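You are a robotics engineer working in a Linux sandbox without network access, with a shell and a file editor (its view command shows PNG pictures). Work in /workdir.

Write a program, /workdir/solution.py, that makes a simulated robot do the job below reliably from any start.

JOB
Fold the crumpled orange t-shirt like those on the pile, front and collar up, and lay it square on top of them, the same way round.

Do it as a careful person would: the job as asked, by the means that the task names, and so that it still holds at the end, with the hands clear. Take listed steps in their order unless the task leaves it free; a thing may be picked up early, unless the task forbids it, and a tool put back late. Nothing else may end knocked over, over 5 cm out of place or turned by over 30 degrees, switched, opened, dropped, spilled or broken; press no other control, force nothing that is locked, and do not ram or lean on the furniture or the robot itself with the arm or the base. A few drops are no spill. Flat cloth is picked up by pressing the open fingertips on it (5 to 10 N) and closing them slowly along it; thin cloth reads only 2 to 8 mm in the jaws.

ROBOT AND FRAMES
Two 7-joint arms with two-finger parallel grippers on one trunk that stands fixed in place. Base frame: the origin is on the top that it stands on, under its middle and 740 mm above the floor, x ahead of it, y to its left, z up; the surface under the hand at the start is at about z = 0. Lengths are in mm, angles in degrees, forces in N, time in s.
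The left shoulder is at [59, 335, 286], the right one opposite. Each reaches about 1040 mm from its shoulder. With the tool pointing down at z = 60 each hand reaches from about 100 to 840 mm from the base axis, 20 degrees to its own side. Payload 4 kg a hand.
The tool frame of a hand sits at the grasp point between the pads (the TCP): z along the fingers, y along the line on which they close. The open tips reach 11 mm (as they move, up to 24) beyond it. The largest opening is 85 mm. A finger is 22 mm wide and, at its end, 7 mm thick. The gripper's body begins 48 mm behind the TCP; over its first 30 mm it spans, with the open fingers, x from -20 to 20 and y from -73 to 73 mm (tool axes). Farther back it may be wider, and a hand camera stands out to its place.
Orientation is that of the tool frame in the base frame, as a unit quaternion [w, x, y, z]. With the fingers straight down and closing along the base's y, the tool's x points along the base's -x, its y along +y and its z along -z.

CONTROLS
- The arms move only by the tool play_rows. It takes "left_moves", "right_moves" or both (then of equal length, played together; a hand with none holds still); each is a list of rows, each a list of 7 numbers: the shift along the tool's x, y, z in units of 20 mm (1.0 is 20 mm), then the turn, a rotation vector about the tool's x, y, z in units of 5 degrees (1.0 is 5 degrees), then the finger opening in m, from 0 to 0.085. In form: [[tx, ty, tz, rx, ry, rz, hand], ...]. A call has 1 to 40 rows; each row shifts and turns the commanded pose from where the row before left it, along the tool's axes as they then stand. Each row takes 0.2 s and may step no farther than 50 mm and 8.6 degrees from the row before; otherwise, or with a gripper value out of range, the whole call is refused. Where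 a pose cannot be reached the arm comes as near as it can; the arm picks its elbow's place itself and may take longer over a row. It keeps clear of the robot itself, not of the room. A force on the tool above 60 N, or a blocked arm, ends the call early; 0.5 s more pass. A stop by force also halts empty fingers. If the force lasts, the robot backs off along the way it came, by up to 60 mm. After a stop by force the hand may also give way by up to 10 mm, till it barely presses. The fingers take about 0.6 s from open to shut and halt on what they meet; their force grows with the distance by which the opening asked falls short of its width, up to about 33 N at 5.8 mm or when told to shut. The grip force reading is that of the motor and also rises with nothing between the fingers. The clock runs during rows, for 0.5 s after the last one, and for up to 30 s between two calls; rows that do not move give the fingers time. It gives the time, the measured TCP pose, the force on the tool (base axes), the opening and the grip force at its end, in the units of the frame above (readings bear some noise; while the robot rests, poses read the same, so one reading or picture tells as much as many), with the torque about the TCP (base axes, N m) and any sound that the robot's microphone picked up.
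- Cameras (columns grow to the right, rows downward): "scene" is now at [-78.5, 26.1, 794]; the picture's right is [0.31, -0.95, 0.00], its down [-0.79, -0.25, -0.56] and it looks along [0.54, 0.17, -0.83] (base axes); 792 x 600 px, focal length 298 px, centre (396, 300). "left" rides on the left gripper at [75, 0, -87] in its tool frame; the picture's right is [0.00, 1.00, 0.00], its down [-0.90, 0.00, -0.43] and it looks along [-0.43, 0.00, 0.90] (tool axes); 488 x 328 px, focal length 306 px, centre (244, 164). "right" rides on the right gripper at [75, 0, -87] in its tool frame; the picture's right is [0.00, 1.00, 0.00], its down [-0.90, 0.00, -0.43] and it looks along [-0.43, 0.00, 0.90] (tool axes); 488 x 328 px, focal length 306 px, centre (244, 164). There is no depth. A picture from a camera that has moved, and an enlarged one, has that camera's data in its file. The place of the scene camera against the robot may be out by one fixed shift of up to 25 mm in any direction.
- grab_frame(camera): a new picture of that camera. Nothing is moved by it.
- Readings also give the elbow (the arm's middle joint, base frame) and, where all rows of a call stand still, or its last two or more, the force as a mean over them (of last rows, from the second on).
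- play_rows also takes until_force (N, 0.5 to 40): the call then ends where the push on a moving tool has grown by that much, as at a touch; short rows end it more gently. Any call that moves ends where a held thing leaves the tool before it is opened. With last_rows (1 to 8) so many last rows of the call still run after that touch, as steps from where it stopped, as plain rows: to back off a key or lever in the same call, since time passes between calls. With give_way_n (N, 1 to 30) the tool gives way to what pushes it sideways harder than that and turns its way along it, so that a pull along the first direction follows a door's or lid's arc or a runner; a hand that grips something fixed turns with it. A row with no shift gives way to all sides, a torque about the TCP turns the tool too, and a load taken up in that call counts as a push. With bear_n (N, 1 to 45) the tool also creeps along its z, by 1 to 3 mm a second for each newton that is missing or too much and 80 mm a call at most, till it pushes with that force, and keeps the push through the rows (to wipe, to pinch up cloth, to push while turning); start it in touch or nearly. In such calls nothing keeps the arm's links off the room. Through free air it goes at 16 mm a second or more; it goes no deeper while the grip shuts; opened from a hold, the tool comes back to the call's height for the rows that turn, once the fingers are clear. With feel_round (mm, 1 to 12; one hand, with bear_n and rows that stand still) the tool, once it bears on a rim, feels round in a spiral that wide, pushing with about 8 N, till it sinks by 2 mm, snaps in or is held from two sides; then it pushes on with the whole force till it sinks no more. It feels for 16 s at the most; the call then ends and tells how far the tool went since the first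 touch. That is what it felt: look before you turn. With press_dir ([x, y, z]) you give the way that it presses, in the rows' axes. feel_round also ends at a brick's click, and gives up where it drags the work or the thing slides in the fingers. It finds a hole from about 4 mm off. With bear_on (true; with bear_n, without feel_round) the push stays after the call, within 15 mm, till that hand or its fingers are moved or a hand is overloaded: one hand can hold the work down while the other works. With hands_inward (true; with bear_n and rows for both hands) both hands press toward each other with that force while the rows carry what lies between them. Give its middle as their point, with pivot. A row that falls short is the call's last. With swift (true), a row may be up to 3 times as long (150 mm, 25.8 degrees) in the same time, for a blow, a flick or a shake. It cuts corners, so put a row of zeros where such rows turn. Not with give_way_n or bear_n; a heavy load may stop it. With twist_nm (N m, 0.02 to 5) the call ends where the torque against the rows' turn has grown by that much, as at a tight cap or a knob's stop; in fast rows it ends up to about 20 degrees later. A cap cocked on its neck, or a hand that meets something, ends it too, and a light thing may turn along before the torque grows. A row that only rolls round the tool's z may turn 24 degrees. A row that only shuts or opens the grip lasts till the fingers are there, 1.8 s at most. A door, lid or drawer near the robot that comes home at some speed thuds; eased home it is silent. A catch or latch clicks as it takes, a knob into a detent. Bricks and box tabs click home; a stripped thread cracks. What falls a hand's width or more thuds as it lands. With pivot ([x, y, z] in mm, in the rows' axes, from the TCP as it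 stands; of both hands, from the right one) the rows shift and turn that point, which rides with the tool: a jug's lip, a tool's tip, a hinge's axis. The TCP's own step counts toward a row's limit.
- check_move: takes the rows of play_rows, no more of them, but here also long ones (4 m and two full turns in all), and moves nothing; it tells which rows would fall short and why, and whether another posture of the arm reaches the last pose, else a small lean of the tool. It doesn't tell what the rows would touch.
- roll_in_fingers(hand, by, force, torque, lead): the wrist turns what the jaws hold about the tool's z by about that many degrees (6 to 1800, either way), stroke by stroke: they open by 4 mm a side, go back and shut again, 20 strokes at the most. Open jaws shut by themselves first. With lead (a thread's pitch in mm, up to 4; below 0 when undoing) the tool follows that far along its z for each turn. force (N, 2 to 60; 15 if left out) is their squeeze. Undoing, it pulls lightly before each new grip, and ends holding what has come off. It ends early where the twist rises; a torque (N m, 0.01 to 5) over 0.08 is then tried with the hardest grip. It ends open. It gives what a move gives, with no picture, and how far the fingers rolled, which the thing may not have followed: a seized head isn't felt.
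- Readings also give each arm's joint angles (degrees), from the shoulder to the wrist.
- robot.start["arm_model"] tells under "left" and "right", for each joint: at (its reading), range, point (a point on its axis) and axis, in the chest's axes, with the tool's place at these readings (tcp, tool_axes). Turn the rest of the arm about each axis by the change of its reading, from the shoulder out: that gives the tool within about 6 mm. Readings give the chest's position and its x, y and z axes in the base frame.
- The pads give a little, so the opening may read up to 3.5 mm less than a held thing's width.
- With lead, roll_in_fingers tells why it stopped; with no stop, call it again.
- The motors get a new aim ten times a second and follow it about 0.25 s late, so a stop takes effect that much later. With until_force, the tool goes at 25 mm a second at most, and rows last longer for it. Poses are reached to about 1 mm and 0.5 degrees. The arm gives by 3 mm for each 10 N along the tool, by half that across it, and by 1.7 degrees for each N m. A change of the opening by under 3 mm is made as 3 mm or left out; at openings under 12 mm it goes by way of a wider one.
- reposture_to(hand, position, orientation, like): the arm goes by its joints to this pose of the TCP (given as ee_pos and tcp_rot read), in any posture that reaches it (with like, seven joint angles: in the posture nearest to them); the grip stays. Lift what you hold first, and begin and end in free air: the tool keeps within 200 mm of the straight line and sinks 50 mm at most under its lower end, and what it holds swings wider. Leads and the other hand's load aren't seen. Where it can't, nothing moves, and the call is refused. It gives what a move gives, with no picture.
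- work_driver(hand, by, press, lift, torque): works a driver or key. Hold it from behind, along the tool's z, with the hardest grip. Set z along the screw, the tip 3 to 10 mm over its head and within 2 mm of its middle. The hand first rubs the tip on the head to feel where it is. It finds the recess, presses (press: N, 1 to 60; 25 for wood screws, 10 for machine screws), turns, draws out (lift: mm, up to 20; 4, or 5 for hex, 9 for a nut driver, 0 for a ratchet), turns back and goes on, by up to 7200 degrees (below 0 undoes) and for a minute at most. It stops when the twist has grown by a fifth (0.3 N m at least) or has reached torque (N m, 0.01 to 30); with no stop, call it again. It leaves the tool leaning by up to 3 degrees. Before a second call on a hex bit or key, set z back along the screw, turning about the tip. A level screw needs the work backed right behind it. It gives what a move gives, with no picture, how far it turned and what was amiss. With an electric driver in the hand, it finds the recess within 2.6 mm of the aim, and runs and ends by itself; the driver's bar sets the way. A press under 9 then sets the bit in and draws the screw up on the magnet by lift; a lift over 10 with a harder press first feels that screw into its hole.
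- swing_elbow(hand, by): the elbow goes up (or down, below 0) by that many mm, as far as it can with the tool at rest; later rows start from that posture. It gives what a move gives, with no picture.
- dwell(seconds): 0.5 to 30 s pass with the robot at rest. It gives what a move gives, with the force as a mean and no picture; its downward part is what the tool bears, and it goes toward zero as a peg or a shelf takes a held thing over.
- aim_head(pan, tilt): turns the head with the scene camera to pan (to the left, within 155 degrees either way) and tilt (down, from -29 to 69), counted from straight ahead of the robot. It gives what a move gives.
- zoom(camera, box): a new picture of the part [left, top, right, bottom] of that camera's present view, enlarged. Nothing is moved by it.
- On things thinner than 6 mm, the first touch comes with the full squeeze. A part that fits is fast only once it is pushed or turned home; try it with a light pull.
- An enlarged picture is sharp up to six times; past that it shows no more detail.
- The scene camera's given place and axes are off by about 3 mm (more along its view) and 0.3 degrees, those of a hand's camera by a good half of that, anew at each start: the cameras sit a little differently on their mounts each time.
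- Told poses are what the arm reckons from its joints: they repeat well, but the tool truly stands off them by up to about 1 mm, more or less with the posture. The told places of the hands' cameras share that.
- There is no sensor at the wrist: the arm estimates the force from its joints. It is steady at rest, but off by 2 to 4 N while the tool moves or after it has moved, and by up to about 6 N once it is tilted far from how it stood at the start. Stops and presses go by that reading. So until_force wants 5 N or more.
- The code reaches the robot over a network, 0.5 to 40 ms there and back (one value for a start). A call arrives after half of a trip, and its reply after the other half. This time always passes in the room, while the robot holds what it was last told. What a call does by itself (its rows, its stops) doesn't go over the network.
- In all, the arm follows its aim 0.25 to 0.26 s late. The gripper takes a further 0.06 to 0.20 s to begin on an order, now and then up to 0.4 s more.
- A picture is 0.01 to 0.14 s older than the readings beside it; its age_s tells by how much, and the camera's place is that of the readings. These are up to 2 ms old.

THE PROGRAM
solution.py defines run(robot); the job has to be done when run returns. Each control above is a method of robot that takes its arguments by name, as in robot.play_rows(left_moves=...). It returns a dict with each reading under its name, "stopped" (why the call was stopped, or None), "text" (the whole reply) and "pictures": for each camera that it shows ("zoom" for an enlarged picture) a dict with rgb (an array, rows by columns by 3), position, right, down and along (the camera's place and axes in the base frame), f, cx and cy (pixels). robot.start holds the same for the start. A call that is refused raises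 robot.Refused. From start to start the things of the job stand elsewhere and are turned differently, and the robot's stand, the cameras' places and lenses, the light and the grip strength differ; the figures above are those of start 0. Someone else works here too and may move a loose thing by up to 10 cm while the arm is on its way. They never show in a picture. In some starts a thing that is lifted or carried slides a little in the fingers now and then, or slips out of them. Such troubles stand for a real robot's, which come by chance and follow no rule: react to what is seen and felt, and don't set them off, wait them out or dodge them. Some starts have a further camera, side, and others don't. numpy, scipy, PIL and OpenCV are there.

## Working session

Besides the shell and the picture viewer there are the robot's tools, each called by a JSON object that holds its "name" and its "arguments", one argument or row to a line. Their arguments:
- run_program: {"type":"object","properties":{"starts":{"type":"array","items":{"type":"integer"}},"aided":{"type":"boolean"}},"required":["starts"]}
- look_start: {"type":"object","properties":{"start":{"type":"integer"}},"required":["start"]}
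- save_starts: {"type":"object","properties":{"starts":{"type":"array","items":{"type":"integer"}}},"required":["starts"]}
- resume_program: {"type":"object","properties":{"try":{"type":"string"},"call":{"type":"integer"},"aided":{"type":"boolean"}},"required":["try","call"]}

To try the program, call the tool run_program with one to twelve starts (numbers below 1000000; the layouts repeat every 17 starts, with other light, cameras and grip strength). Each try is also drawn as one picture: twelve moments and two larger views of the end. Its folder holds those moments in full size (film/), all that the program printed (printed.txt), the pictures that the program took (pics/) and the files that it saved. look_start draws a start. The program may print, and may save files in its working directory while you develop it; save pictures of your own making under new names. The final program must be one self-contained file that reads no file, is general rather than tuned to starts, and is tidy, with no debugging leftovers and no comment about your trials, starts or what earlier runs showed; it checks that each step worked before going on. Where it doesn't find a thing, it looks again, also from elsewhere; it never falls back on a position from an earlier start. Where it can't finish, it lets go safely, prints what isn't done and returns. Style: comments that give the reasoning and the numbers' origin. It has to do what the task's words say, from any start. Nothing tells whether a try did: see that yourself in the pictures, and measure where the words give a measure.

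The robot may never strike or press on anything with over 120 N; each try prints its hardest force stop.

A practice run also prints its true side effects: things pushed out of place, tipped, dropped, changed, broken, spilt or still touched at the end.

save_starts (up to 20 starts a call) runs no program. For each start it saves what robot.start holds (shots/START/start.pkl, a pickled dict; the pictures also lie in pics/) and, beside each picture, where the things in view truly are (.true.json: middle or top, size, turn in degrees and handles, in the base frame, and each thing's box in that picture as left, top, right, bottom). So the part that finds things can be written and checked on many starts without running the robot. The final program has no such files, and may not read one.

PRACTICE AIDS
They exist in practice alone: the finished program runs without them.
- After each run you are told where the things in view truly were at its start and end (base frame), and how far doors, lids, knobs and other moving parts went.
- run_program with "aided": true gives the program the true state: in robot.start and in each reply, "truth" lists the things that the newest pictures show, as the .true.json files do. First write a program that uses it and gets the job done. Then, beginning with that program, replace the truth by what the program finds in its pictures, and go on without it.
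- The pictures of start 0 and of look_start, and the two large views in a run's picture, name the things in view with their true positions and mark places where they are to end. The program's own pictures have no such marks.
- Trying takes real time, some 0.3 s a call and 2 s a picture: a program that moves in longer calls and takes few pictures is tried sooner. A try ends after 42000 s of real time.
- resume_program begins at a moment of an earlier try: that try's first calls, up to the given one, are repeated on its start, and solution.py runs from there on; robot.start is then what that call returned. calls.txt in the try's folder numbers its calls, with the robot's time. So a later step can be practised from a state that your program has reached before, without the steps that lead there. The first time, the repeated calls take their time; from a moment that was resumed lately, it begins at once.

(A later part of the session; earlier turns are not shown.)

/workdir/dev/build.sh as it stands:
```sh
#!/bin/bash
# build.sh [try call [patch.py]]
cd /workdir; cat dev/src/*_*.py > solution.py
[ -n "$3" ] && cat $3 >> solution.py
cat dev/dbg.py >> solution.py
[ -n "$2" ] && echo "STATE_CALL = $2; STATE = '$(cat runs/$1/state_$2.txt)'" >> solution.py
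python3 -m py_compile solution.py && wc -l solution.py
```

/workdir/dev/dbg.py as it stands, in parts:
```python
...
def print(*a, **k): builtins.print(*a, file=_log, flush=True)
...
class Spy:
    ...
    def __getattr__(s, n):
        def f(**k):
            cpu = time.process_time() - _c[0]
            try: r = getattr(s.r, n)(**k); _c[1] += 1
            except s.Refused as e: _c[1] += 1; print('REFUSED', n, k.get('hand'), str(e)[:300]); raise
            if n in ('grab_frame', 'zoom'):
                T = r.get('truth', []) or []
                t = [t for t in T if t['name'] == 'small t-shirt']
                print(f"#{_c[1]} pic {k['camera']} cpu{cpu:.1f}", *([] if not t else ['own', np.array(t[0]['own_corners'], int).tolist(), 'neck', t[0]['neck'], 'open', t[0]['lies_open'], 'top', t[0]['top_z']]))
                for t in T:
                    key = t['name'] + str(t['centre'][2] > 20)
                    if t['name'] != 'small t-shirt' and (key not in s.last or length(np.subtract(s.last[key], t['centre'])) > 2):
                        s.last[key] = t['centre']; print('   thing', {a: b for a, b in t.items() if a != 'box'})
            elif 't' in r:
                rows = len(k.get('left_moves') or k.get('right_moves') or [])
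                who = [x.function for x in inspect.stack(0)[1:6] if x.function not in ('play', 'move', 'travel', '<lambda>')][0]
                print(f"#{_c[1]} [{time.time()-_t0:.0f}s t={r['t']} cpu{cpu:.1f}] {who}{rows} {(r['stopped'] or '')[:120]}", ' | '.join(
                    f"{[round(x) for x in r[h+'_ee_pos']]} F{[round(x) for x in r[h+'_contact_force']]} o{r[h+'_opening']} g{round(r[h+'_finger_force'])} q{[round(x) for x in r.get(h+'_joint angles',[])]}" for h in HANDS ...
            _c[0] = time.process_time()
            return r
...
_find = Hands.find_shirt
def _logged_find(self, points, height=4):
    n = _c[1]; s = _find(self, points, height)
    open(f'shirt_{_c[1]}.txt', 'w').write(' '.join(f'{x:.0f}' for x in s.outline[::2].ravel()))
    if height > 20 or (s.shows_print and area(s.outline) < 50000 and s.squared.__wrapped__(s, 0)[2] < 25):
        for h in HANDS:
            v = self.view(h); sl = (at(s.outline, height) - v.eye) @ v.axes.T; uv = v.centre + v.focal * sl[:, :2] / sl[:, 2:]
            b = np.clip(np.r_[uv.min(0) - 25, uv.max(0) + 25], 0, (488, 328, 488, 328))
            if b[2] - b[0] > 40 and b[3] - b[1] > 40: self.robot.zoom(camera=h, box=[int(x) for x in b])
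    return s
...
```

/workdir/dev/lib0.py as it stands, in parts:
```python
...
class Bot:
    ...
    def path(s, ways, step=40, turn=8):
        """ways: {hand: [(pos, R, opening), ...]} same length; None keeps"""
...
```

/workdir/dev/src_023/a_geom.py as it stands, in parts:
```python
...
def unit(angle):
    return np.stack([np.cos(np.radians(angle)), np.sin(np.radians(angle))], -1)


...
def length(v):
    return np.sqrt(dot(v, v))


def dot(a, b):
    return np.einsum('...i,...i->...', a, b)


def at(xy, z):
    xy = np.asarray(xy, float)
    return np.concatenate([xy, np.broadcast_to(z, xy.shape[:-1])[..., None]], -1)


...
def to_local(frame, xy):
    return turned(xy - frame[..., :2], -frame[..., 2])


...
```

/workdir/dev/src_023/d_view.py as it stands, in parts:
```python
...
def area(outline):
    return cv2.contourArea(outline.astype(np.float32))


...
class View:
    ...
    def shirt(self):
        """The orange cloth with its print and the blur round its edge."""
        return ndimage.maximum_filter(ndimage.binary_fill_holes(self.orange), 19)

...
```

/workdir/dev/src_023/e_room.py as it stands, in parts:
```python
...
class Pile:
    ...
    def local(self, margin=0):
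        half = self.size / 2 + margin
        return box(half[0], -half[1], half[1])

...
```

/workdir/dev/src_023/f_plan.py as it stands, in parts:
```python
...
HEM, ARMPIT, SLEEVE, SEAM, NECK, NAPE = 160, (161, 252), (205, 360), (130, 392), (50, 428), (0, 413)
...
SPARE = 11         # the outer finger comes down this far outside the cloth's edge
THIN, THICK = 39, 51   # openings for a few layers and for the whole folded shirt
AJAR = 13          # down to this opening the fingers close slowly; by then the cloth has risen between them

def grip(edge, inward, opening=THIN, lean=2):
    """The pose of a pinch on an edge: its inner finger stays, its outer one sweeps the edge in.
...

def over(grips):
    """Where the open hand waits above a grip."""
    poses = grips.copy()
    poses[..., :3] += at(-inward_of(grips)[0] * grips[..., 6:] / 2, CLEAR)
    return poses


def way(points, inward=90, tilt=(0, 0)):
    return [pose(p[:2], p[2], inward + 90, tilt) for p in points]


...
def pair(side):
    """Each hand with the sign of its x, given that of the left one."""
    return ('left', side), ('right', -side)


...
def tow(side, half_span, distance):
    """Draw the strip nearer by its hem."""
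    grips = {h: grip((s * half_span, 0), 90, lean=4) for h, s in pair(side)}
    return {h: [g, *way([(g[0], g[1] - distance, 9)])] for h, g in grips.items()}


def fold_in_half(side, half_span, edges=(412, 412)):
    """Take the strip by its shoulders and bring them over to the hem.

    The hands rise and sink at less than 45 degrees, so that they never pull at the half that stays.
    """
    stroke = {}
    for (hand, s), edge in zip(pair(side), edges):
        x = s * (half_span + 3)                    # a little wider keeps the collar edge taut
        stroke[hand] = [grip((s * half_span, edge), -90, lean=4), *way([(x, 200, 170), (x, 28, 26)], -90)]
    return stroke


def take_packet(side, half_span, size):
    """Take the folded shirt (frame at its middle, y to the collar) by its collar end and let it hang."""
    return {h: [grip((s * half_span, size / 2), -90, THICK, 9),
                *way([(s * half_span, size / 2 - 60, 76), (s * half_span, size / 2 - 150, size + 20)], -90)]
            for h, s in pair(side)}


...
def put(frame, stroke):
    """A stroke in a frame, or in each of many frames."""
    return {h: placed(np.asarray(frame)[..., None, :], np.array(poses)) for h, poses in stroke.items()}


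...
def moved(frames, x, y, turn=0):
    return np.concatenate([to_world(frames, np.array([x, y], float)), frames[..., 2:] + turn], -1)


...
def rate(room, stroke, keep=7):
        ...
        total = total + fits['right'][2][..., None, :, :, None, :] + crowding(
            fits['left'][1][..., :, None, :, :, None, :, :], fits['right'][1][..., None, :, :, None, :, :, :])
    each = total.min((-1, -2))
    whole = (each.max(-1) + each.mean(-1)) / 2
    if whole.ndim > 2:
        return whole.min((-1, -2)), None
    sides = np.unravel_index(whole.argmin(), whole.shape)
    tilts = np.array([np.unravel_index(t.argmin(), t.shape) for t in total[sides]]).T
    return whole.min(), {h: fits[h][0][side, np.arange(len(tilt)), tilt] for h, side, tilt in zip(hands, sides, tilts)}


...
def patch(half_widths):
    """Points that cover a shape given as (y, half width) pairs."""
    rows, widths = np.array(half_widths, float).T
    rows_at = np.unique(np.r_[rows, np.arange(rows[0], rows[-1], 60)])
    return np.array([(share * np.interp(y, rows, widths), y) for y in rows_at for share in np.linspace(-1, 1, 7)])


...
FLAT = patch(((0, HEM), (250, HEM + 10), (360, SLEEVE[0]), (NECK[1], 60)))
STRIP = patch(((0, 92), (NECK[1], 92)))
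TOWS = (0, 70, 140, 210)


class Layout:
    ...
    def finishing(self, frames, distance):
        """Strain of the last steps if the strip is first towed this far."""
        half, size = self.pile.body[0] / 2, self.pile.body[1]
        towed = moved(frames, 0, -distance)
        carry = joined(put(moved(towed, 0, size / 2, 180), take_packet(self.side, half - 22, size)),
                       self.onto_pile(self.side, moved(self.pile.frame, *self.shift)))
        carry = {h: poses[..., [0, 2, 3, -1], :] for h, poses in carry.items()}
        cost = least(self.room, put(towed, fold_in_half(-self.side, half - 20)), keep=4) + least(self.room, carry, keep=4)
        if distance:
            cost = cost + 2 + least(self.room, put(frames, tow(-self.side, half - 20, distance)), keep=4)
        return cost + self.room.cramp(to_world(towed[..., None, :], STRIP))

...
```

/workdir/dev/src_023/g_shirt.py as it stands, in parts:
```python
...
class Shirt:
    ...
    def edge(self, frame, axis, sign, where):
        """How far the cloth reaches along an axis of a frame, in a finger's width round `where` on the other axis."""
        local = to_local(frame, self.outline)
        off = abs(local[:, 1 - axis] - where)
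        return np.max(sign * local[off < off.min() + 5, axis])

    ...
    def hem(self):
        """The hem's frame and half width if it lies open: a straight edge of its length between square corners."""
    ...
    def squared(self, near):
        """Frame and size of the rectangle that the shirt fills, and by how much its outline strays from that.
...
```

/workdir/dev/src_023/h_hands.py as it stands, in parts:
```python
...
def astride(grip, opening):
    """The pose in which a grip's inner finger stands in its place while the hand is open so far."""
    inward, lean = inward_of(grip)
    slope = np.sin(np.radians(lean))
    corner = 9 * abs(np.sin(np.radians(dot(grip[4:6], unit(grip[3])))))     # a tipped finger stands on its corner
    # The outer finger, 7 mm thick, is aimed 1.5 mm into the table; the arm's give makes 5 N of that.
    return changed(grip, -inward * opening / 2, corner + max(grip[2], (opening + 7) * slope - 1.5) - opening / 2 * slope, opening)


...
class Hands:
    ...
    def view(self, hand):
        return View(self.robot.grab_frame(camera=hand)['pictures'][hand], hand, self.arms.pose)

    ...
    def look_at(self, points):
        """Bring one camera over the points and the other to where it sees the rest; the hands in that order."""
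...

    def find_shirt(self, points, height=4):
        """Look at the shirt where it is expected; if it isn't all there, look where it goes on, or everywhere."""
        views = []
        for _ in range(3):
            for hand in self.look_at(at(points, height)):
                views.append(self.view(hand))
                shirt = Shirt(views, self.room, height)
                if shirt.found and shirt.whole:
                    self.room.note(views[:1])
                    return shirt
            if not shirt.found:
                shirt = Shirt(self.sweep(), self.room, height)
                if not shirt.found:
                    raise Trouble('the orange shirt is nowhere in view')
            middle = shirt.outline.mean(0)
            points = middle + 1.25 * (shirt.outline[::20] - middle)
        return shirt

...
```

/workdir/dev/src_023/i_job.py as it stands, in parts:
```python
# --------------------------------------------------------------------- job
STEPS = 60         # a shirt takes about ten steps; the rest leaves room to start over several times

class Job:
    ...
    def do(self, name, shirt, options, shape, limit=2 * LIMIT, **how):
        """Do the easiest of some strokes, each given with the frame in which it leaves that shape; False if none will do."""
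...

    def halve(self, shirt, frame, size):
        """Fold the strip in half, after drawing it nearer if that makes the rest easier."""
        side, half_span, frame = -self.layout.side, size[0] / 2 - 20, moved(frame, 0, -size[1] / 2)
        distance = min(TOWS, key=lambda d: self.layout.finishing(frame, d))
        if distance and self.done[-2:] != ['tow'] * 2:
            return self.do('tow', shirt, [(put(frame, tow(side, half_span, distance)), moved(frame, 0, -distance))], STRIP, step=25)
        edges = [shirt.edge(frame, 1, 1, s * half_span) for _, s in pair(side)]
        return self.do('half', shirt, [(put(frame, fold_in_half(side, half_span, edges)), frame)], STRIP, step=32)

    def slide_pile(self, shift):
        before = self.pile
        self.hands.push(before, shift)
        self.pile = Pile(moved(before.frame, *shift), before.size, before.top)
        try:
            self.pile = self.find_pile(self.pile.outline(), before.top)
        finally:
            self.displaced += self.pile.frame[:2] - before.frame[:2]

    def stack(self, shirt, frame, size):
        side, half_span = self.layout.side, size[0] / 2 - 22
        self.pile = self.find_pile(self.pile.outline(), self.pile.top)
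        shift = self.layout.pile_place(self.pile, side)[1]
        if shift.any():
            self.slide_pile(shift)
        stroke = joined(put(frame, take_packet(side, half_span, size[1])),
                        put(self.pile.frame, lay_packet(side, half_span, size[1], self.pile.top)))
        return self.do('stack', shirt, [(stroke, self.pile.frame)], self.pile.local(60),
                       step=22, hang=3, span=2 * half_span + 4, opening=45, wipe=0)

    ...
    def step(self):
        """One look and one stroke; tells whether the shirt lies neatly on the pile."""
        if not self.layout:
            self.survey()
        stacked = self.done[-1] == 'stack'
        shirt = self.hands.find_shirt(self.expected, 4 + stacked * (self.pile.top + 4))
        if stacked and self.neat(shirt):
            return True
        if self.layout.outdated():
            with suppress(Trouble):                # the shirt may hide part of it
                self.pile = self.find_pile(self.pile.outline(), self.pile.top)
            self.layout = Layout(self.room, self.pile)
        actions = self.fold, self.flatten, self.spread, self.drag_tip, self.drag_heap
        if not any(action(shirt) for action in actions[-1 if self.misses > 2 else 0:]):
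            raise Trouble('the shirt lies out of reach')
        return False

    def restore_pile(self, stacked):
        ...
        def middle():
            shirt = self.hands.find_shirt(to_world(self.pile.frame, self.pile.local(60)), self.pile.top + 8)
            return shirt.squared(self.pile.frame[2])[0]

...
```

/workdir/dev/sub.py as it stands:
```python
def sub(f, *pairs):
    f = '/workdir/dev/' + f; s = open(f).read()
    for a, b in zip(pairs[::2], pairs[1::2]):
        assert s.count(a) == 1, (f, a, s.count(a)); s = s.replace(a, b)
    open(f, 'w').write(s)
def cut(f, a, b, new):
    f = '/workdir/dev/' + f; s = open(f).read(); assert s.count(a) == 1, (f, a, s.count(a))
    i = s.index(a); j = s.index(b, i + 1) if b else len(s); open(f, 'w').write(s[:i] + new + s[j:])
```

View /workdir/dev/m.png

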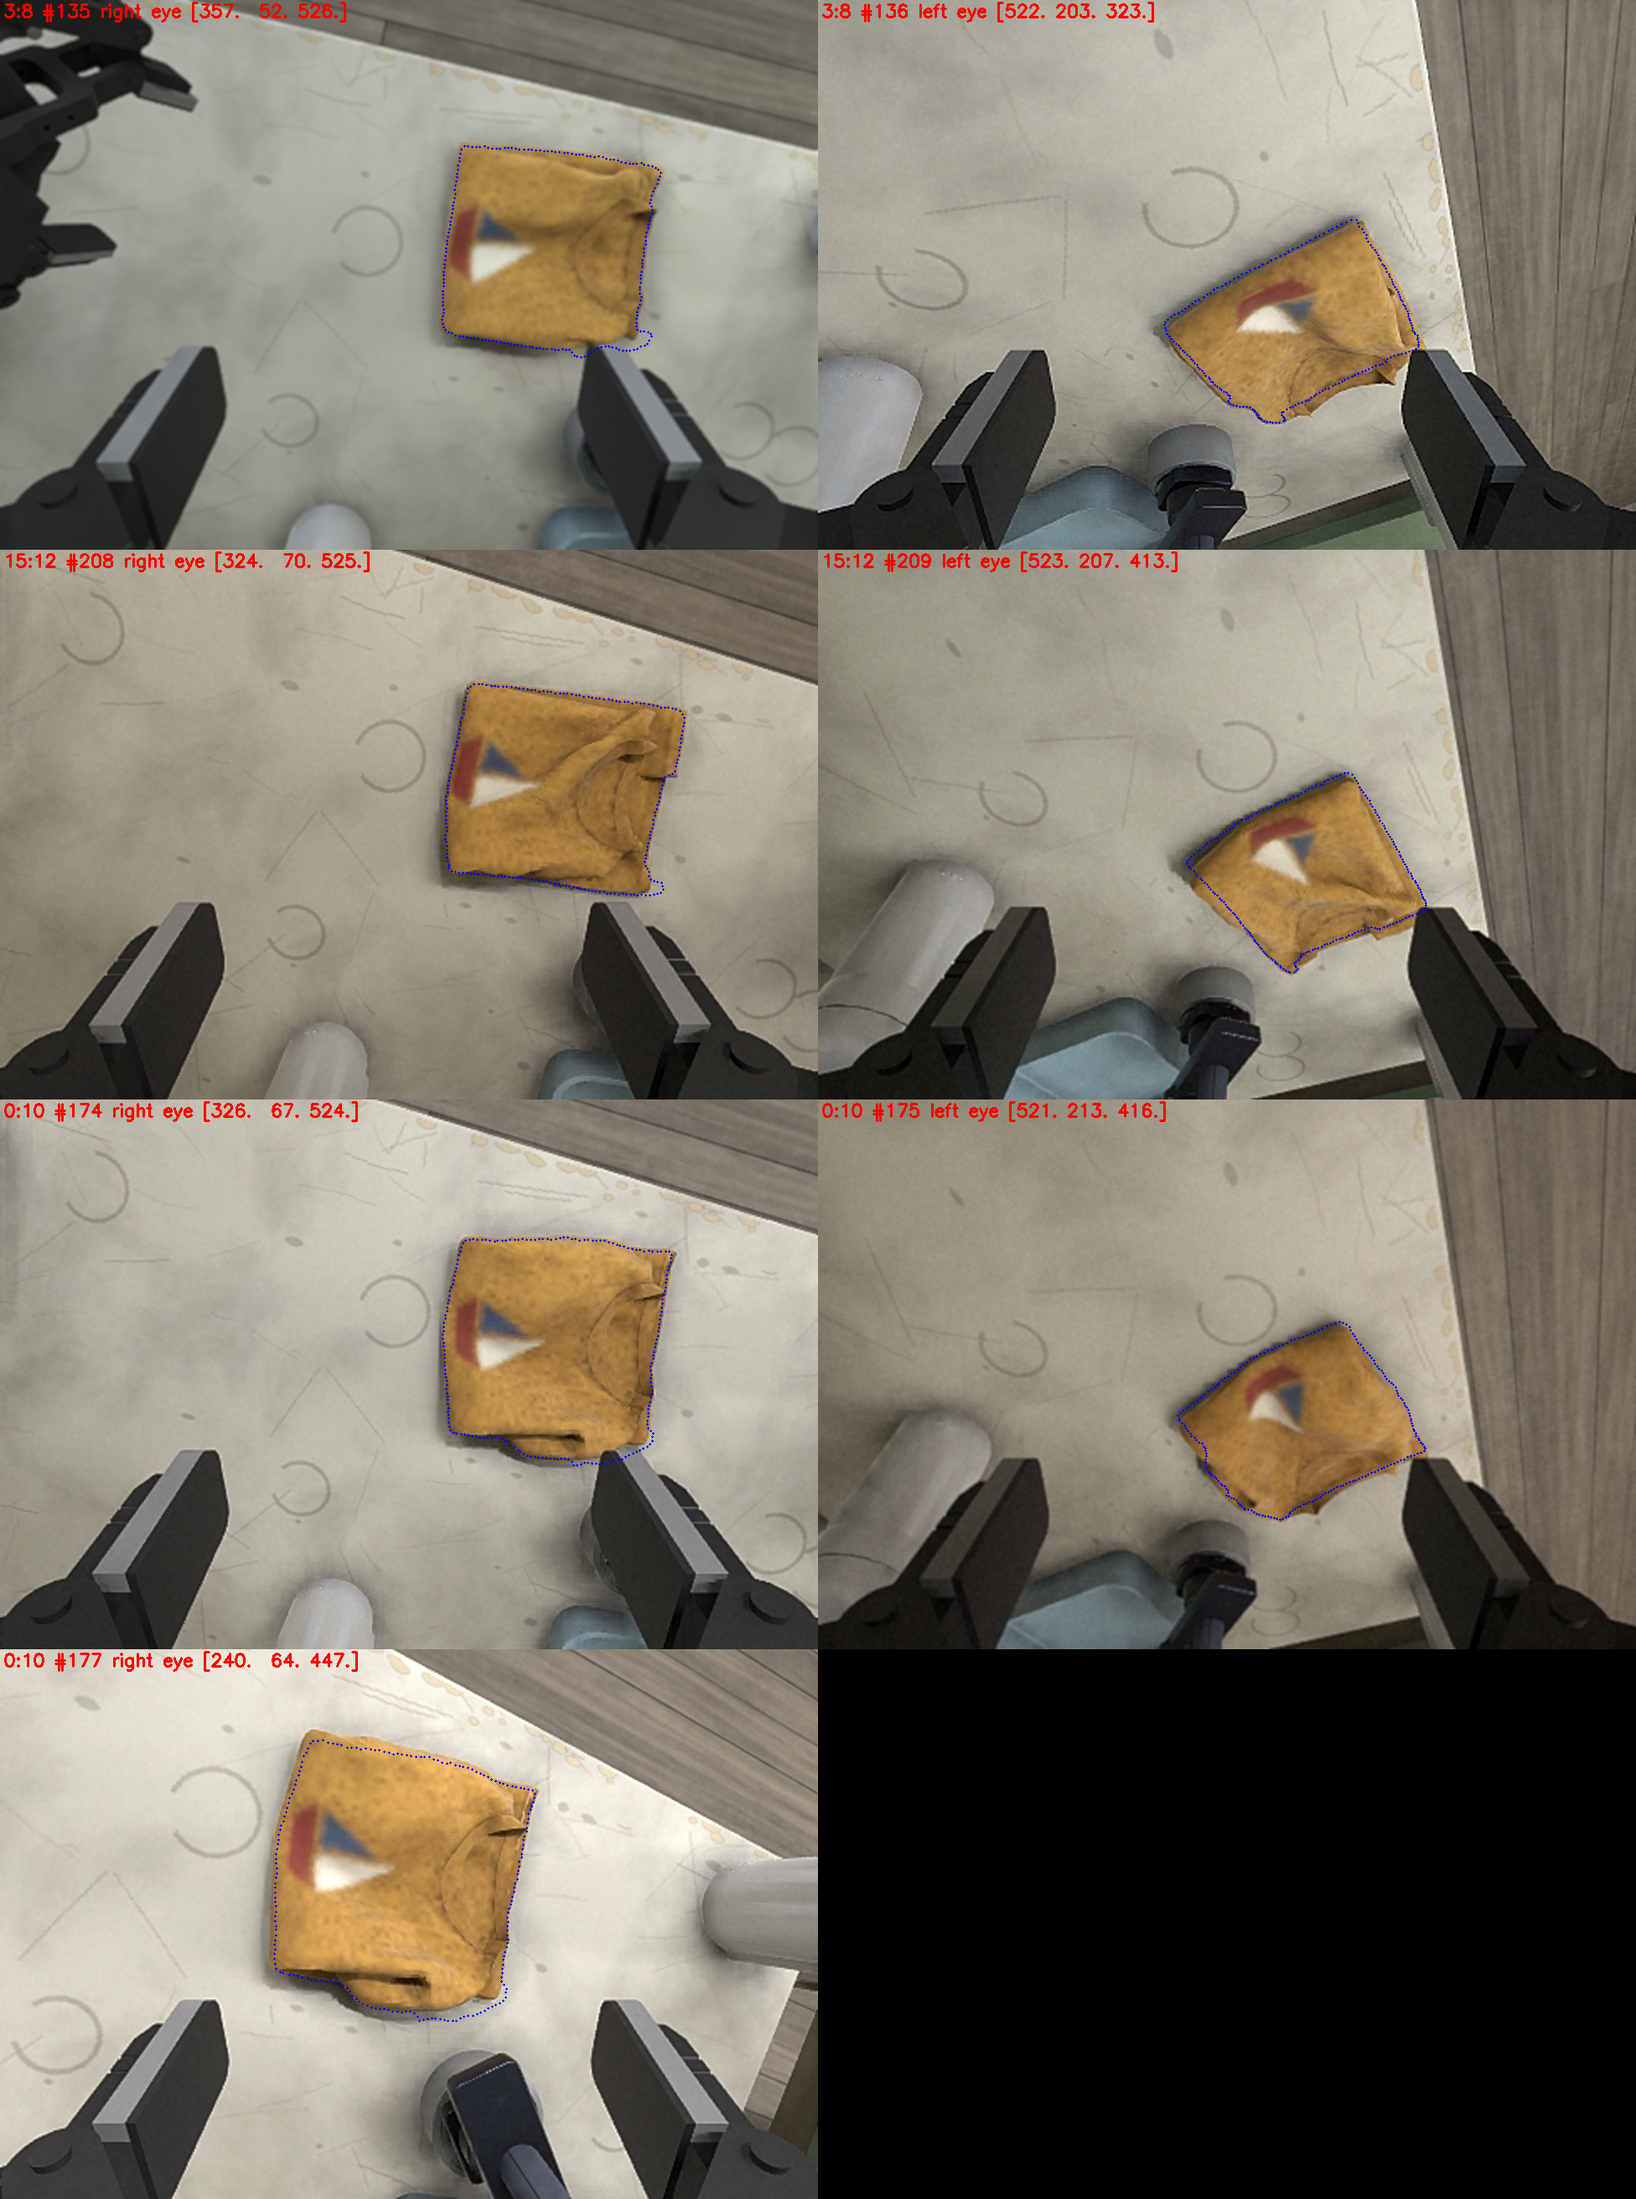

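```bash
cd /workdir/dev; cat > /tmp/ed.py <<'EOF'
import sys; sys.path.insert(0, '/workdir/dev')
from sub import sub, cut
sub('src/f_plan.py', "THIN, THICK = 39, 51   # openings for a few layers and for the whole folded shirt", "THIN, THICK = 39, 60   # openings for a bare edge and for one with more layers a little way behind it")
cut('src/f_plan.py', "def fold_in_half(", "def take_packet(", '''def fold_in_half(side, spots):
    """Take the strip by its shoulders, flaps and all, and bring them over to 2 cm past the hem.

    The bend takes up that much of the length.  The hands rise and sink at less than 45
    degrees, so that they never pull at the half that stays.
    """
    stroke = {}
    for hand, s in pair(side):
        x = spots[s][0] + 2 * s                    # a little wider keeps the collar edge taut
        stroke[hand] = [grip(spots[s], -90, THICK, 5), *way([(x, 200, 165), (x, THICK - SPARE - 20, 26)], -90)]
    return stroke


''')
sub('src/f_plan.py', "fold_in_half(-self.side, half - 20)", "fold_in_half(-self.side, {s: (s * (half - 26), 420) for s in (1, -1)})",
 "    return whole.min(), {h: fits[h][0][side, np.arange(len(tilt)), tilt] for h, side, tilt in zip(hands, sides, tilts)}\n",
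 """    stroke = {h: fits[h][0][side, np.arange(len(tilt)), tilt] for h, side, tilt in zip(hands, sides, tilts)}
    for poses in stroke.values():
        # A tipped finger works with the low third of its 22 mm, so the hand is set off till that is on the spot.
        poses[:, :2] += np.clip(tipping(poses[0]), -8, 8) * unit(poses[:, 3])
    return whole.min(), stroke
""",
 "def over(grips):", '''def tipping(grip):
    """A grip's tilt about the line on which the fingers close."""
    return dot(grip[4:6], unit(grip[3]))


def over(grips):''',
 "STRIP = patch(((0, 92), (NECK[1], 92)))\n", "STRIP = patch(((0, 92), (NECK[1], 92)))\nPACKET = patch(((-45, 120), (230, 120)))\n")
sub('src/h_hands.py', "abs(np.sin(np.radians(dot(grip[4:6], unit(grip[3])))))", "abs(np.sin(np.radians(tipping(grip))))",
 """        views = []
        for _ in range(3):
            for hand in self.look_at(at(points, height)):
                views.append(self.view(hand))
""", """        views = []
        for _ in range(3):
            for rank, hand in enumerate(self.look_at(at(points, height))):
                views.insert(rank, self.view(hand))
""", "def find_shirt(self, points, height=4):", "def find_shirt(self, points, height):")
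cut('src/i_job.py', "    def halve(", "    def slide_pile(", '''    def halve(self, shirt, frame, size):
        """Fold the strip in half, after drawing it nearer if that makes the rest easier."""
        side, frame = -self.layout.side, moved(frame, 0, -size[1] / 2)
        distance = min(TOWS, key=lambda d: self.layout.finishing(frame, d))
        if distance and self.done[-2:] != ['tow'] * 2:
            stroke = put(frame, tow(side, size[0] / 2 - 20, distance))
            return self.do('tow', shirt, [(stroke, moved(frame, 0, -distance))], STRIP, step=25)
        # The shoulders slope back to the side folds, so the fingers keep well inside of these.
        xs = {s: s * (shirt.edge(frame, 0, s, size[1] - THICK + SPARE) - 26) for s in (1, -1)}
        spots = {s: (x, shirt.edge(frame, 1, 1, x)) for s, x in xs.items()}
        return self.do('half', shirt, [(put(frame, fold_in_half(side, spots)), frame)], PACKET, step=32, wipe=THICK - SPARE - 4)

''')
sub('src/i_job.py', "opening=45, wipe=0)", "opening=THICK - 6, wipe=0)",
 "        shirt = self.hands.find_shirt(self.expected, 4 + stacked * (self.pile.top + 4))\n",
 "        shirt = self.hands.find_shirt(self.expected, {'half': BULGE, 'stack': self.pile.top + BULGE}.get(self.done[-1], 4))\n",
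 "self.pile.local(60)), self.pile.top + 8)", "self.pile.local(60)), self.pile.top + BULGE)",
 "STEPS = 60 ", "BULGE = 15         # the folded shirt is widest at this height, half its thickness\nSTEPS = 60 ")
sub('dbg.py', "'top', t[0]['top_z']]))", "'top', t[0]['top_z'], 'corners', np.array(t[0]['corners'], int).tolist()]))",
 "def _logged_find(self, points, height=4):", "def _logged_find(self, points, height):",
 "    if height > 20 or (s.shows_print and area(s.outline) < 50000 and s.squared.__wrapped__(s, 0)[2] < 25):\n",
 "    if height > 10:\n        fr = s.squared.__wrapped__(s, 0)[0]; print('   print area', len(s.print) * 4, 'at', to_local(fr, s.print).mean(0) if len(s.print) else '', 'views', len(s.views))\n")
EOF
python3 /tmp/ed.py; ./t8all.sh | cut -c1-230 | grep -E "^(##|\{|tow|half|stack|push|end|Not|Trac|Try|.*Error)"; grep "== step" ../runs/023_start0/log.txt | cut -c1-30,80-
```

```text
## 0
{'frame': ([656., 484.,  46.]), 'size': ([199., 235.]), 'top': (35.0), 'body': ([195., 223.])} {'shift': ([0., 0.]), 'side': 1, 'flat': ([245.,  40., 324.]), 'drags': {'left': ([336., 565., 194.]), 'right': ([189.,  19., 306.])}, 
tow True rating 4.6 plans [3.4, 1.4] t 241.6 -> 260.1 cpu 0.3  wall 184(approach) arm 81(pinch) lim 10(pinchl4) err 0 repost 2
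half True rating 4.1 plans [1.7, 0.6] t 266.2 -> 279.2 cpu 0.3  wall 193(lead) arm 38(approach) lim 2(releaser4) err 0 repost 0
stack True rating 12.7 plans [54.0, 1.7, 1.1, 0.2, 0.2] t 287.2 -> 312.2 cpu 0.5  wall 193(approach) arm 80(pinch) lim 5(pinchr4) err 0 repost 1
end 321.9 21.72975151 [655. 484.  46.]  wall 207(look_at) arm 112(look_at) lim 31(look_atl7) err 0 repost 2
## 2
{'frame': ([ 131., -553.,  -89.]), 'size': ([200., 236.]), 'top': (33.903175909353635), 'body': ([196., 224.])} {'shift': ([  0., 120.]), 'side': -1, 'flat': ([406., 124., 170.]), 'drags': {'left': ([406.,  89., 184.]), 'right': (
half True rating 0.3 plans [2.1, 0.0] t 226.5 -> 239.3 cpu 0.4  wall 98(release) arm 40(approach) lim 17(approachr6) err 0 repost 0
push [  0. 120.] [2.0, 0.3, 0.1] 261.0  wall 45(look_at) arm 56(look_at) lim 12(pushr4) err 0 repost 2
stack True rating 3.3 plans [3.4, 0.4, 0.1, 0.3] t 262.9 -> 291.1 cpu 0.5  wall 65(pinch) arm 51(stretch) lim 14(pinchl4) err 0 repost 2
push [   0. -126.] [0.1, 0.0, 0.0] 306.2  wall 158(approach) arm 107(look_at) lim 17(pushr4) err 0 repost 1
end 308.3 26.972985504 [ 123. -555.  -89.]  wall 240(look_at) arm 159(look_at) lim 17(look_atr6) err 0 repost 0
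## 9
{'frame': ([  80., -502.,  -89.]), 'size': ([202., 238.]), 'top': (31.62854065925677), 'body': ([198., 226.])} {'shift': ([  0., 200.]), 'side': -1, 'flat': ([364., 159., 170.]), 'drags': {'left': ([406.,  96., 184.]), 'right': ([
half True rating 0.8 plans [1.2, 0.1] t 256.1 -> 271.3 cpu 0.3  wall 62(approach) arm 40(pinch) lim 12(releasel4) err 0 repost 1
push [  0. 200.] [0.0, 0.5, 0.1] 293.6  wall 88(look_at) arm 53(look_at) lim 10(pushr4) err 0 repost 1
stack True rating 4.7 plans [6.0, 6.0, 68.0, 6.0, 6.0, 51.7, 41.9, 43.9, 101.7, -0.6, 0.3, 0.2] t 295.9 -> 322.9 cpu 0.8  wall 55(pinch) arm 58(pinch) lim 10(pinchl4) err 0 repost 2
push [  -0. -205.] [0.0, 0.0, 0.0] 338.4  wall 77(push) arm 104(approach) lim 10(pushr4) err 0 repost 1
end 348.5 27.204556327 [  74. -505.  -89.]  wall 62(look_at) arm 106(look_at) lim 11(look_atr6) err 0 repost 1
## 14
{'frame': ([619., 448.,  46.]), 'size': ([198., 235.]), 'top': (35.0), 'body': ([194., 223.])} {'shift': ([0., 0.]), 'side': 1, 'flat': ([210.,  -9., 320.]), 'drags': {'left': ([266., 530., 204.]), 'right': ([154., -16., 306.])}, 
tow True rating 4.2 plans [39.5, 1.7, 1.2] t 195.0 -> 208.8 cpu 0.3  wall 193(approach) arm 72(pinch) lim 10(pinchl4) err 0 repost 1
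half True rating 3.5 plans [2.8, 0.6] t 215.1 -> 230.9 cpu 0.3  wall 196(lead) arm 36(approach) lim 3(releaser4) err 0 repost 1
stack True rating 5.3 plans [54.0, 1.0, 0.5, 0.3, 0.7] t 244.3 -> 269.5 cpu 0.5  wall 138(lead) arm 67(approach) lim 3(pinchr4) err 0 repost 1
end 275.2 18.90573232 [619. 448.  46.]  wall 167(look_at) arm 109(look_at) lim 14(look_atl6) err 0 repost 1
== step after call 31 things [), 319)] ['drop']
== step after call 40 things [), 319)] ['heap']
== step after call 60 things [), 319)] ['heap', 'tip']
== step after call 72 things [), 319)] ['heap', 'tip', 'spread']
== step after call 87 things [), 319)] ['tip', 'spread', 'spread']
== step after call 102 things ]), 319)] ['spread', 'spread', 'hem']
== step after call 115 things ]), 319)] ['spread', 'hem', 'side']
== step after call 127 things ]), 319)] ['hem', 'side', 'side']
== step after call 140 things ]), 319)] ['side', 'side', 'tow']
== step after call 156 things ]), 334)] ['side', 'side', 'tow']
== step after call 170 things ]), 332)] ['side', 'tow', 'half']
== step after call 189 things ]), 333)] ['heap']
== step after call 201 things ]), 330)] ['heap', 'tip']
== step after call 213 things ]), 330)] ['heap', 'tip', 'spread']
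== step after call 225 things ]), 330)] ['tip', 'spread', 'spread']
== step after call 239 things ]), 330)] ['spread', 'spread', 'spread']
== step after call 259 things ]), 330)] ['spread', 'spread', 'spread']
== step after call 272 things ]), 330)] ['spread', 'spread', 'spread']
```

```bash
cd /workdir/dev; cat > /tmp/ed.py <<'EOF'
import sys; sys.path.insert(0, '/workdir/dev')
from sub import sub, cut
sub('src/f_plan.py', "AJAR = 13 ", "OVERHANG = 20      # the collar is laid this far past the hem, to make up for the length that the bend takes\nAJAR = 13 ",
'''and bring them over to 2 cm past the hem.

    The bend takes up that much of the length.  The hands rise and sink at less than 45
    degrees, so that they never pull at the half that stays.
''', '''and bring them over to the hem.

    The hands rise and sink at less than 45 degrees, so that they never pull at the half that stays.
''', "THICK - SPARE - 20, 26)", "THICK - SPARE - OVERHANG, 26)",
"put(moved(towed, 0, size / 2, 180), take_packet", "put(moved(towed, 0, size / 2 - OVERHANG, 180), take_packet")
EOF
python3 /tmp/ed.py; ./t8all.sh | cut -c1-230 | grep -E "^(##|\{|tow|half|stack|push|end|Not|Trac|Try|.*Error)"; sed -i 's/^CAP = .*/CAP = 600/' dbg.py; echo 'STEPS = 4' > /tmp/p.py; ./build.sh 023_start0 140 /tmp/p.py; sed -n 138,143p ../runs/023_start0/calls.txt
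```

```text
## 0
{'frame': ([656., 484.,  46.]), 'size': ([199., 235.]), 'top': (35.0), 'body': ([195., 223.])} {'shift': ([0., 0.]), 'side': 1, 'flat': ([259.,  40., 324.]), 'drags': {'left': ([336., 565., 194.]), 'right': ([189.,  19., 306.])}, 
tow True rating 3.5 plans [4.6, 0.4, 1.4] t 241.4 -> 265.9 cpu 0.3  wall 181(approach) arm 45(lead) lim 14(pinchl4) err 0 repost 3
half True rating 5.0 plans [4.5, 4.5, 60.6, 4.5, 4.5, 4.5, 4.5, 4.5, 30.7, 0.4] t 275.4 -> 298.3 cpu 0.5  wall 192(approach) arm 39(approach) lim 0(releasel7) err 0 repost 2
stack True rating 12.1 plans [41.0, 3.3, 0.3, 0.3, 0.2] t 305.9 -> 333.5 cpu 0.4  wall 190(approach) arm 65(pinch) lim 4(pinchr4) err 0 repost 2
end 343.2 19.286114091 [655. 484.  46.]  wall 206(look_at) arm 115(look_at) lim 32(look_atr4) err 0 repost 2
## 2
{'frame': ([ 131., -553.,  -89.]), 'size': ([200., 236.]), 'top': (33.903175909353635), 'body': ([196., 224.])} {'shift': ([  0., 120.]), 'side': -1, 'flat': ([420.,  96., 166.]), 'drags': {'left': ([406.,  89., 184.]), 'right': (
half True rating 0.6 plans [1.6, 0.0] t 232.6 -> 247.8 cpu 0.3  wall 83(release) arm 40(pinch) lim 20(pinchr4) err 0 repost 1
push [  0. 120.] [0.1, 0.3, 0.1] 265.1  wall 70(look_at) arm 54(look_at) lim 12(pushr4) err 0 repost 1
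stack True rating 2.7 plans [3.5, 0.1, 0.2, 0.3] t 267.0 -> 294.6 cpu 0.4  wall 53(pinch) arm 45(stretch) lim 19(pinchl4) err 0 repost 2
push [   0. -126.] [0.0, 0.0, 0.0] 312.7  wall 158(approach) arm 124(look_at) lim 16(pushr4) err 0 repost 2
end 314.8 22.413305959 [ 123. -555.  -89.]  wall 240(look_at) arm 156(look_at) lim 17(look_atr6) err 0 repost 0
## 9
{'frame': ([  80., -502.,  -89.]), 'size': ([202., 238.]), 'top': (31.62854065925677), 'body': ([198., 226.])} {'shift': ([  0., 200.]), 'side': -1, 'flat': ([364., 145., 170.]), 'drags': {'left': ([406.,  96., 184.]), 'right': ([
half True rating 0.8 plans [5.8, 5.8, 5.8, 5.8, 5.8, 45.1, 5.8, 5.8, 5.8, 0.1] t 251.9 -> 267.5 cpu 0.4  wall 85(release) arm 22(approach) lim 15(releasel4) err 0 repost 1
push [  0. 200.] [0.0, 0.5, 0.1] 289.4  wall 84(look_at) arm 55(look_at) lim 10(pushr4) err 0 repost 1
stack True rating 4.4 plans [5.6, 5.6, 53.8, 5.6, 5.6, 35.0, 60.7, 111.3, 101.1, -0.5, 0.2, 0.1] t 291.7 -> 315.5 cpu 0.7  wall 52(approach) arm 59(pinch) lim 11(pinchl4) err 0 repost 1
push [  -0. -205.] [0.0, 0.0, 0.0] 331.0  wall 77(push) arm 98(approach) lim 10(pushr4) err 0 repost 1
end 338.1 23.426450419 [  74. -505.  -89.]  wall 62(look_at) arm 106(look_at) lim 12(look_atr6) err 0 repost 0
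## 14
{'frame': ([619., 448.,  46.]), 'size': ([198., 235.]), 'top': (35.0), 'body': ([194., 223.])} {'shift': ([0., 0.]), 'side': 1, 'flat': ([210.,  -9., 324.]), 'drags': {'left': ([266., 530., 204.]), 'right': ([154., -16., 306.])}, 
tow True rating 3.8 plans [36.6, 1.5, 1.1] t 192.0 -> 202.6 cpu 0.2  wall 194(approach) arm 73(pinch) lim 11(pinchl4) err 0 repost 0
half True rating 5.5 plans [5.2, 5.2, 98.7, 5.2, 5.2, 5.2, 5.2, 5.2, 5.2, 0.5] t 208.7 -> 224.5 cpu 0.4  wall 191(lead) arm 36(approach) lim 0(releasel7) err 0 repost 1
stack True rating 5.2 plans [50.7, 3.4, 0.3, 0.2, 1.3] t 231.9 -> 257.1 cpu 0.4  wall 139(lead) arm 59(approach) lim 4(pinchr4) err 0 repost 1
end 262.8 16.635106319 [619. 448.  46.]  wall 167(look_at) arm 102(look_at) lim 13(look_atl6) err 0 repost 1
1790 solution.py
138 298.4 s play_rows
139 301.0 s play_rows
140 302.9 s play_rows
141 306.8 s play_rows
142 306.8 s grab_frame
143 306.9 s grab_frame
```

{"name": "resume_program", "arguments": {
  "try": "023_start0",
  "call": 140,
  "aided": true
}}

```text
start 0: the program ran to its end; ended at 398 s after 44 calls; force stops 0; side effects: none; picture: runs/024_start0/film.png
truly, at the start (base frame, mm): small t-shirt middle [428.0, 216.0, 24.0], its own corners (two of the hem, then the upper outer ends) [[401.0, 156.0, 1.0], [504.0, 195.0, 1.0], [391.0, 270.0, 1.0], [475.0, 189.0, 11.0]], the middle of its top edge [387.0, 221.0, 2.0], 22% lying open; folded small t-shirt middle [655.0, 484.0, 31.0], turned 46.0 degrees; folded small t-shirt middle [661.0, 489.0, 10.0], turned 44.0 degrees
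truly, at the end (base frame, mm): small t-shirt middle [660.0, 484.0, 55.0], its own corners (two of the hem, then the upper outer ends) [[561.0, 512.0, 49.0], [617.0, 576.0, 51.0], [661.0, 536.0, 50.0], [677.0, 515.0, 59.0]], the middle of its top edge [566.0, 547.0, 43.0], 28% lying open
```

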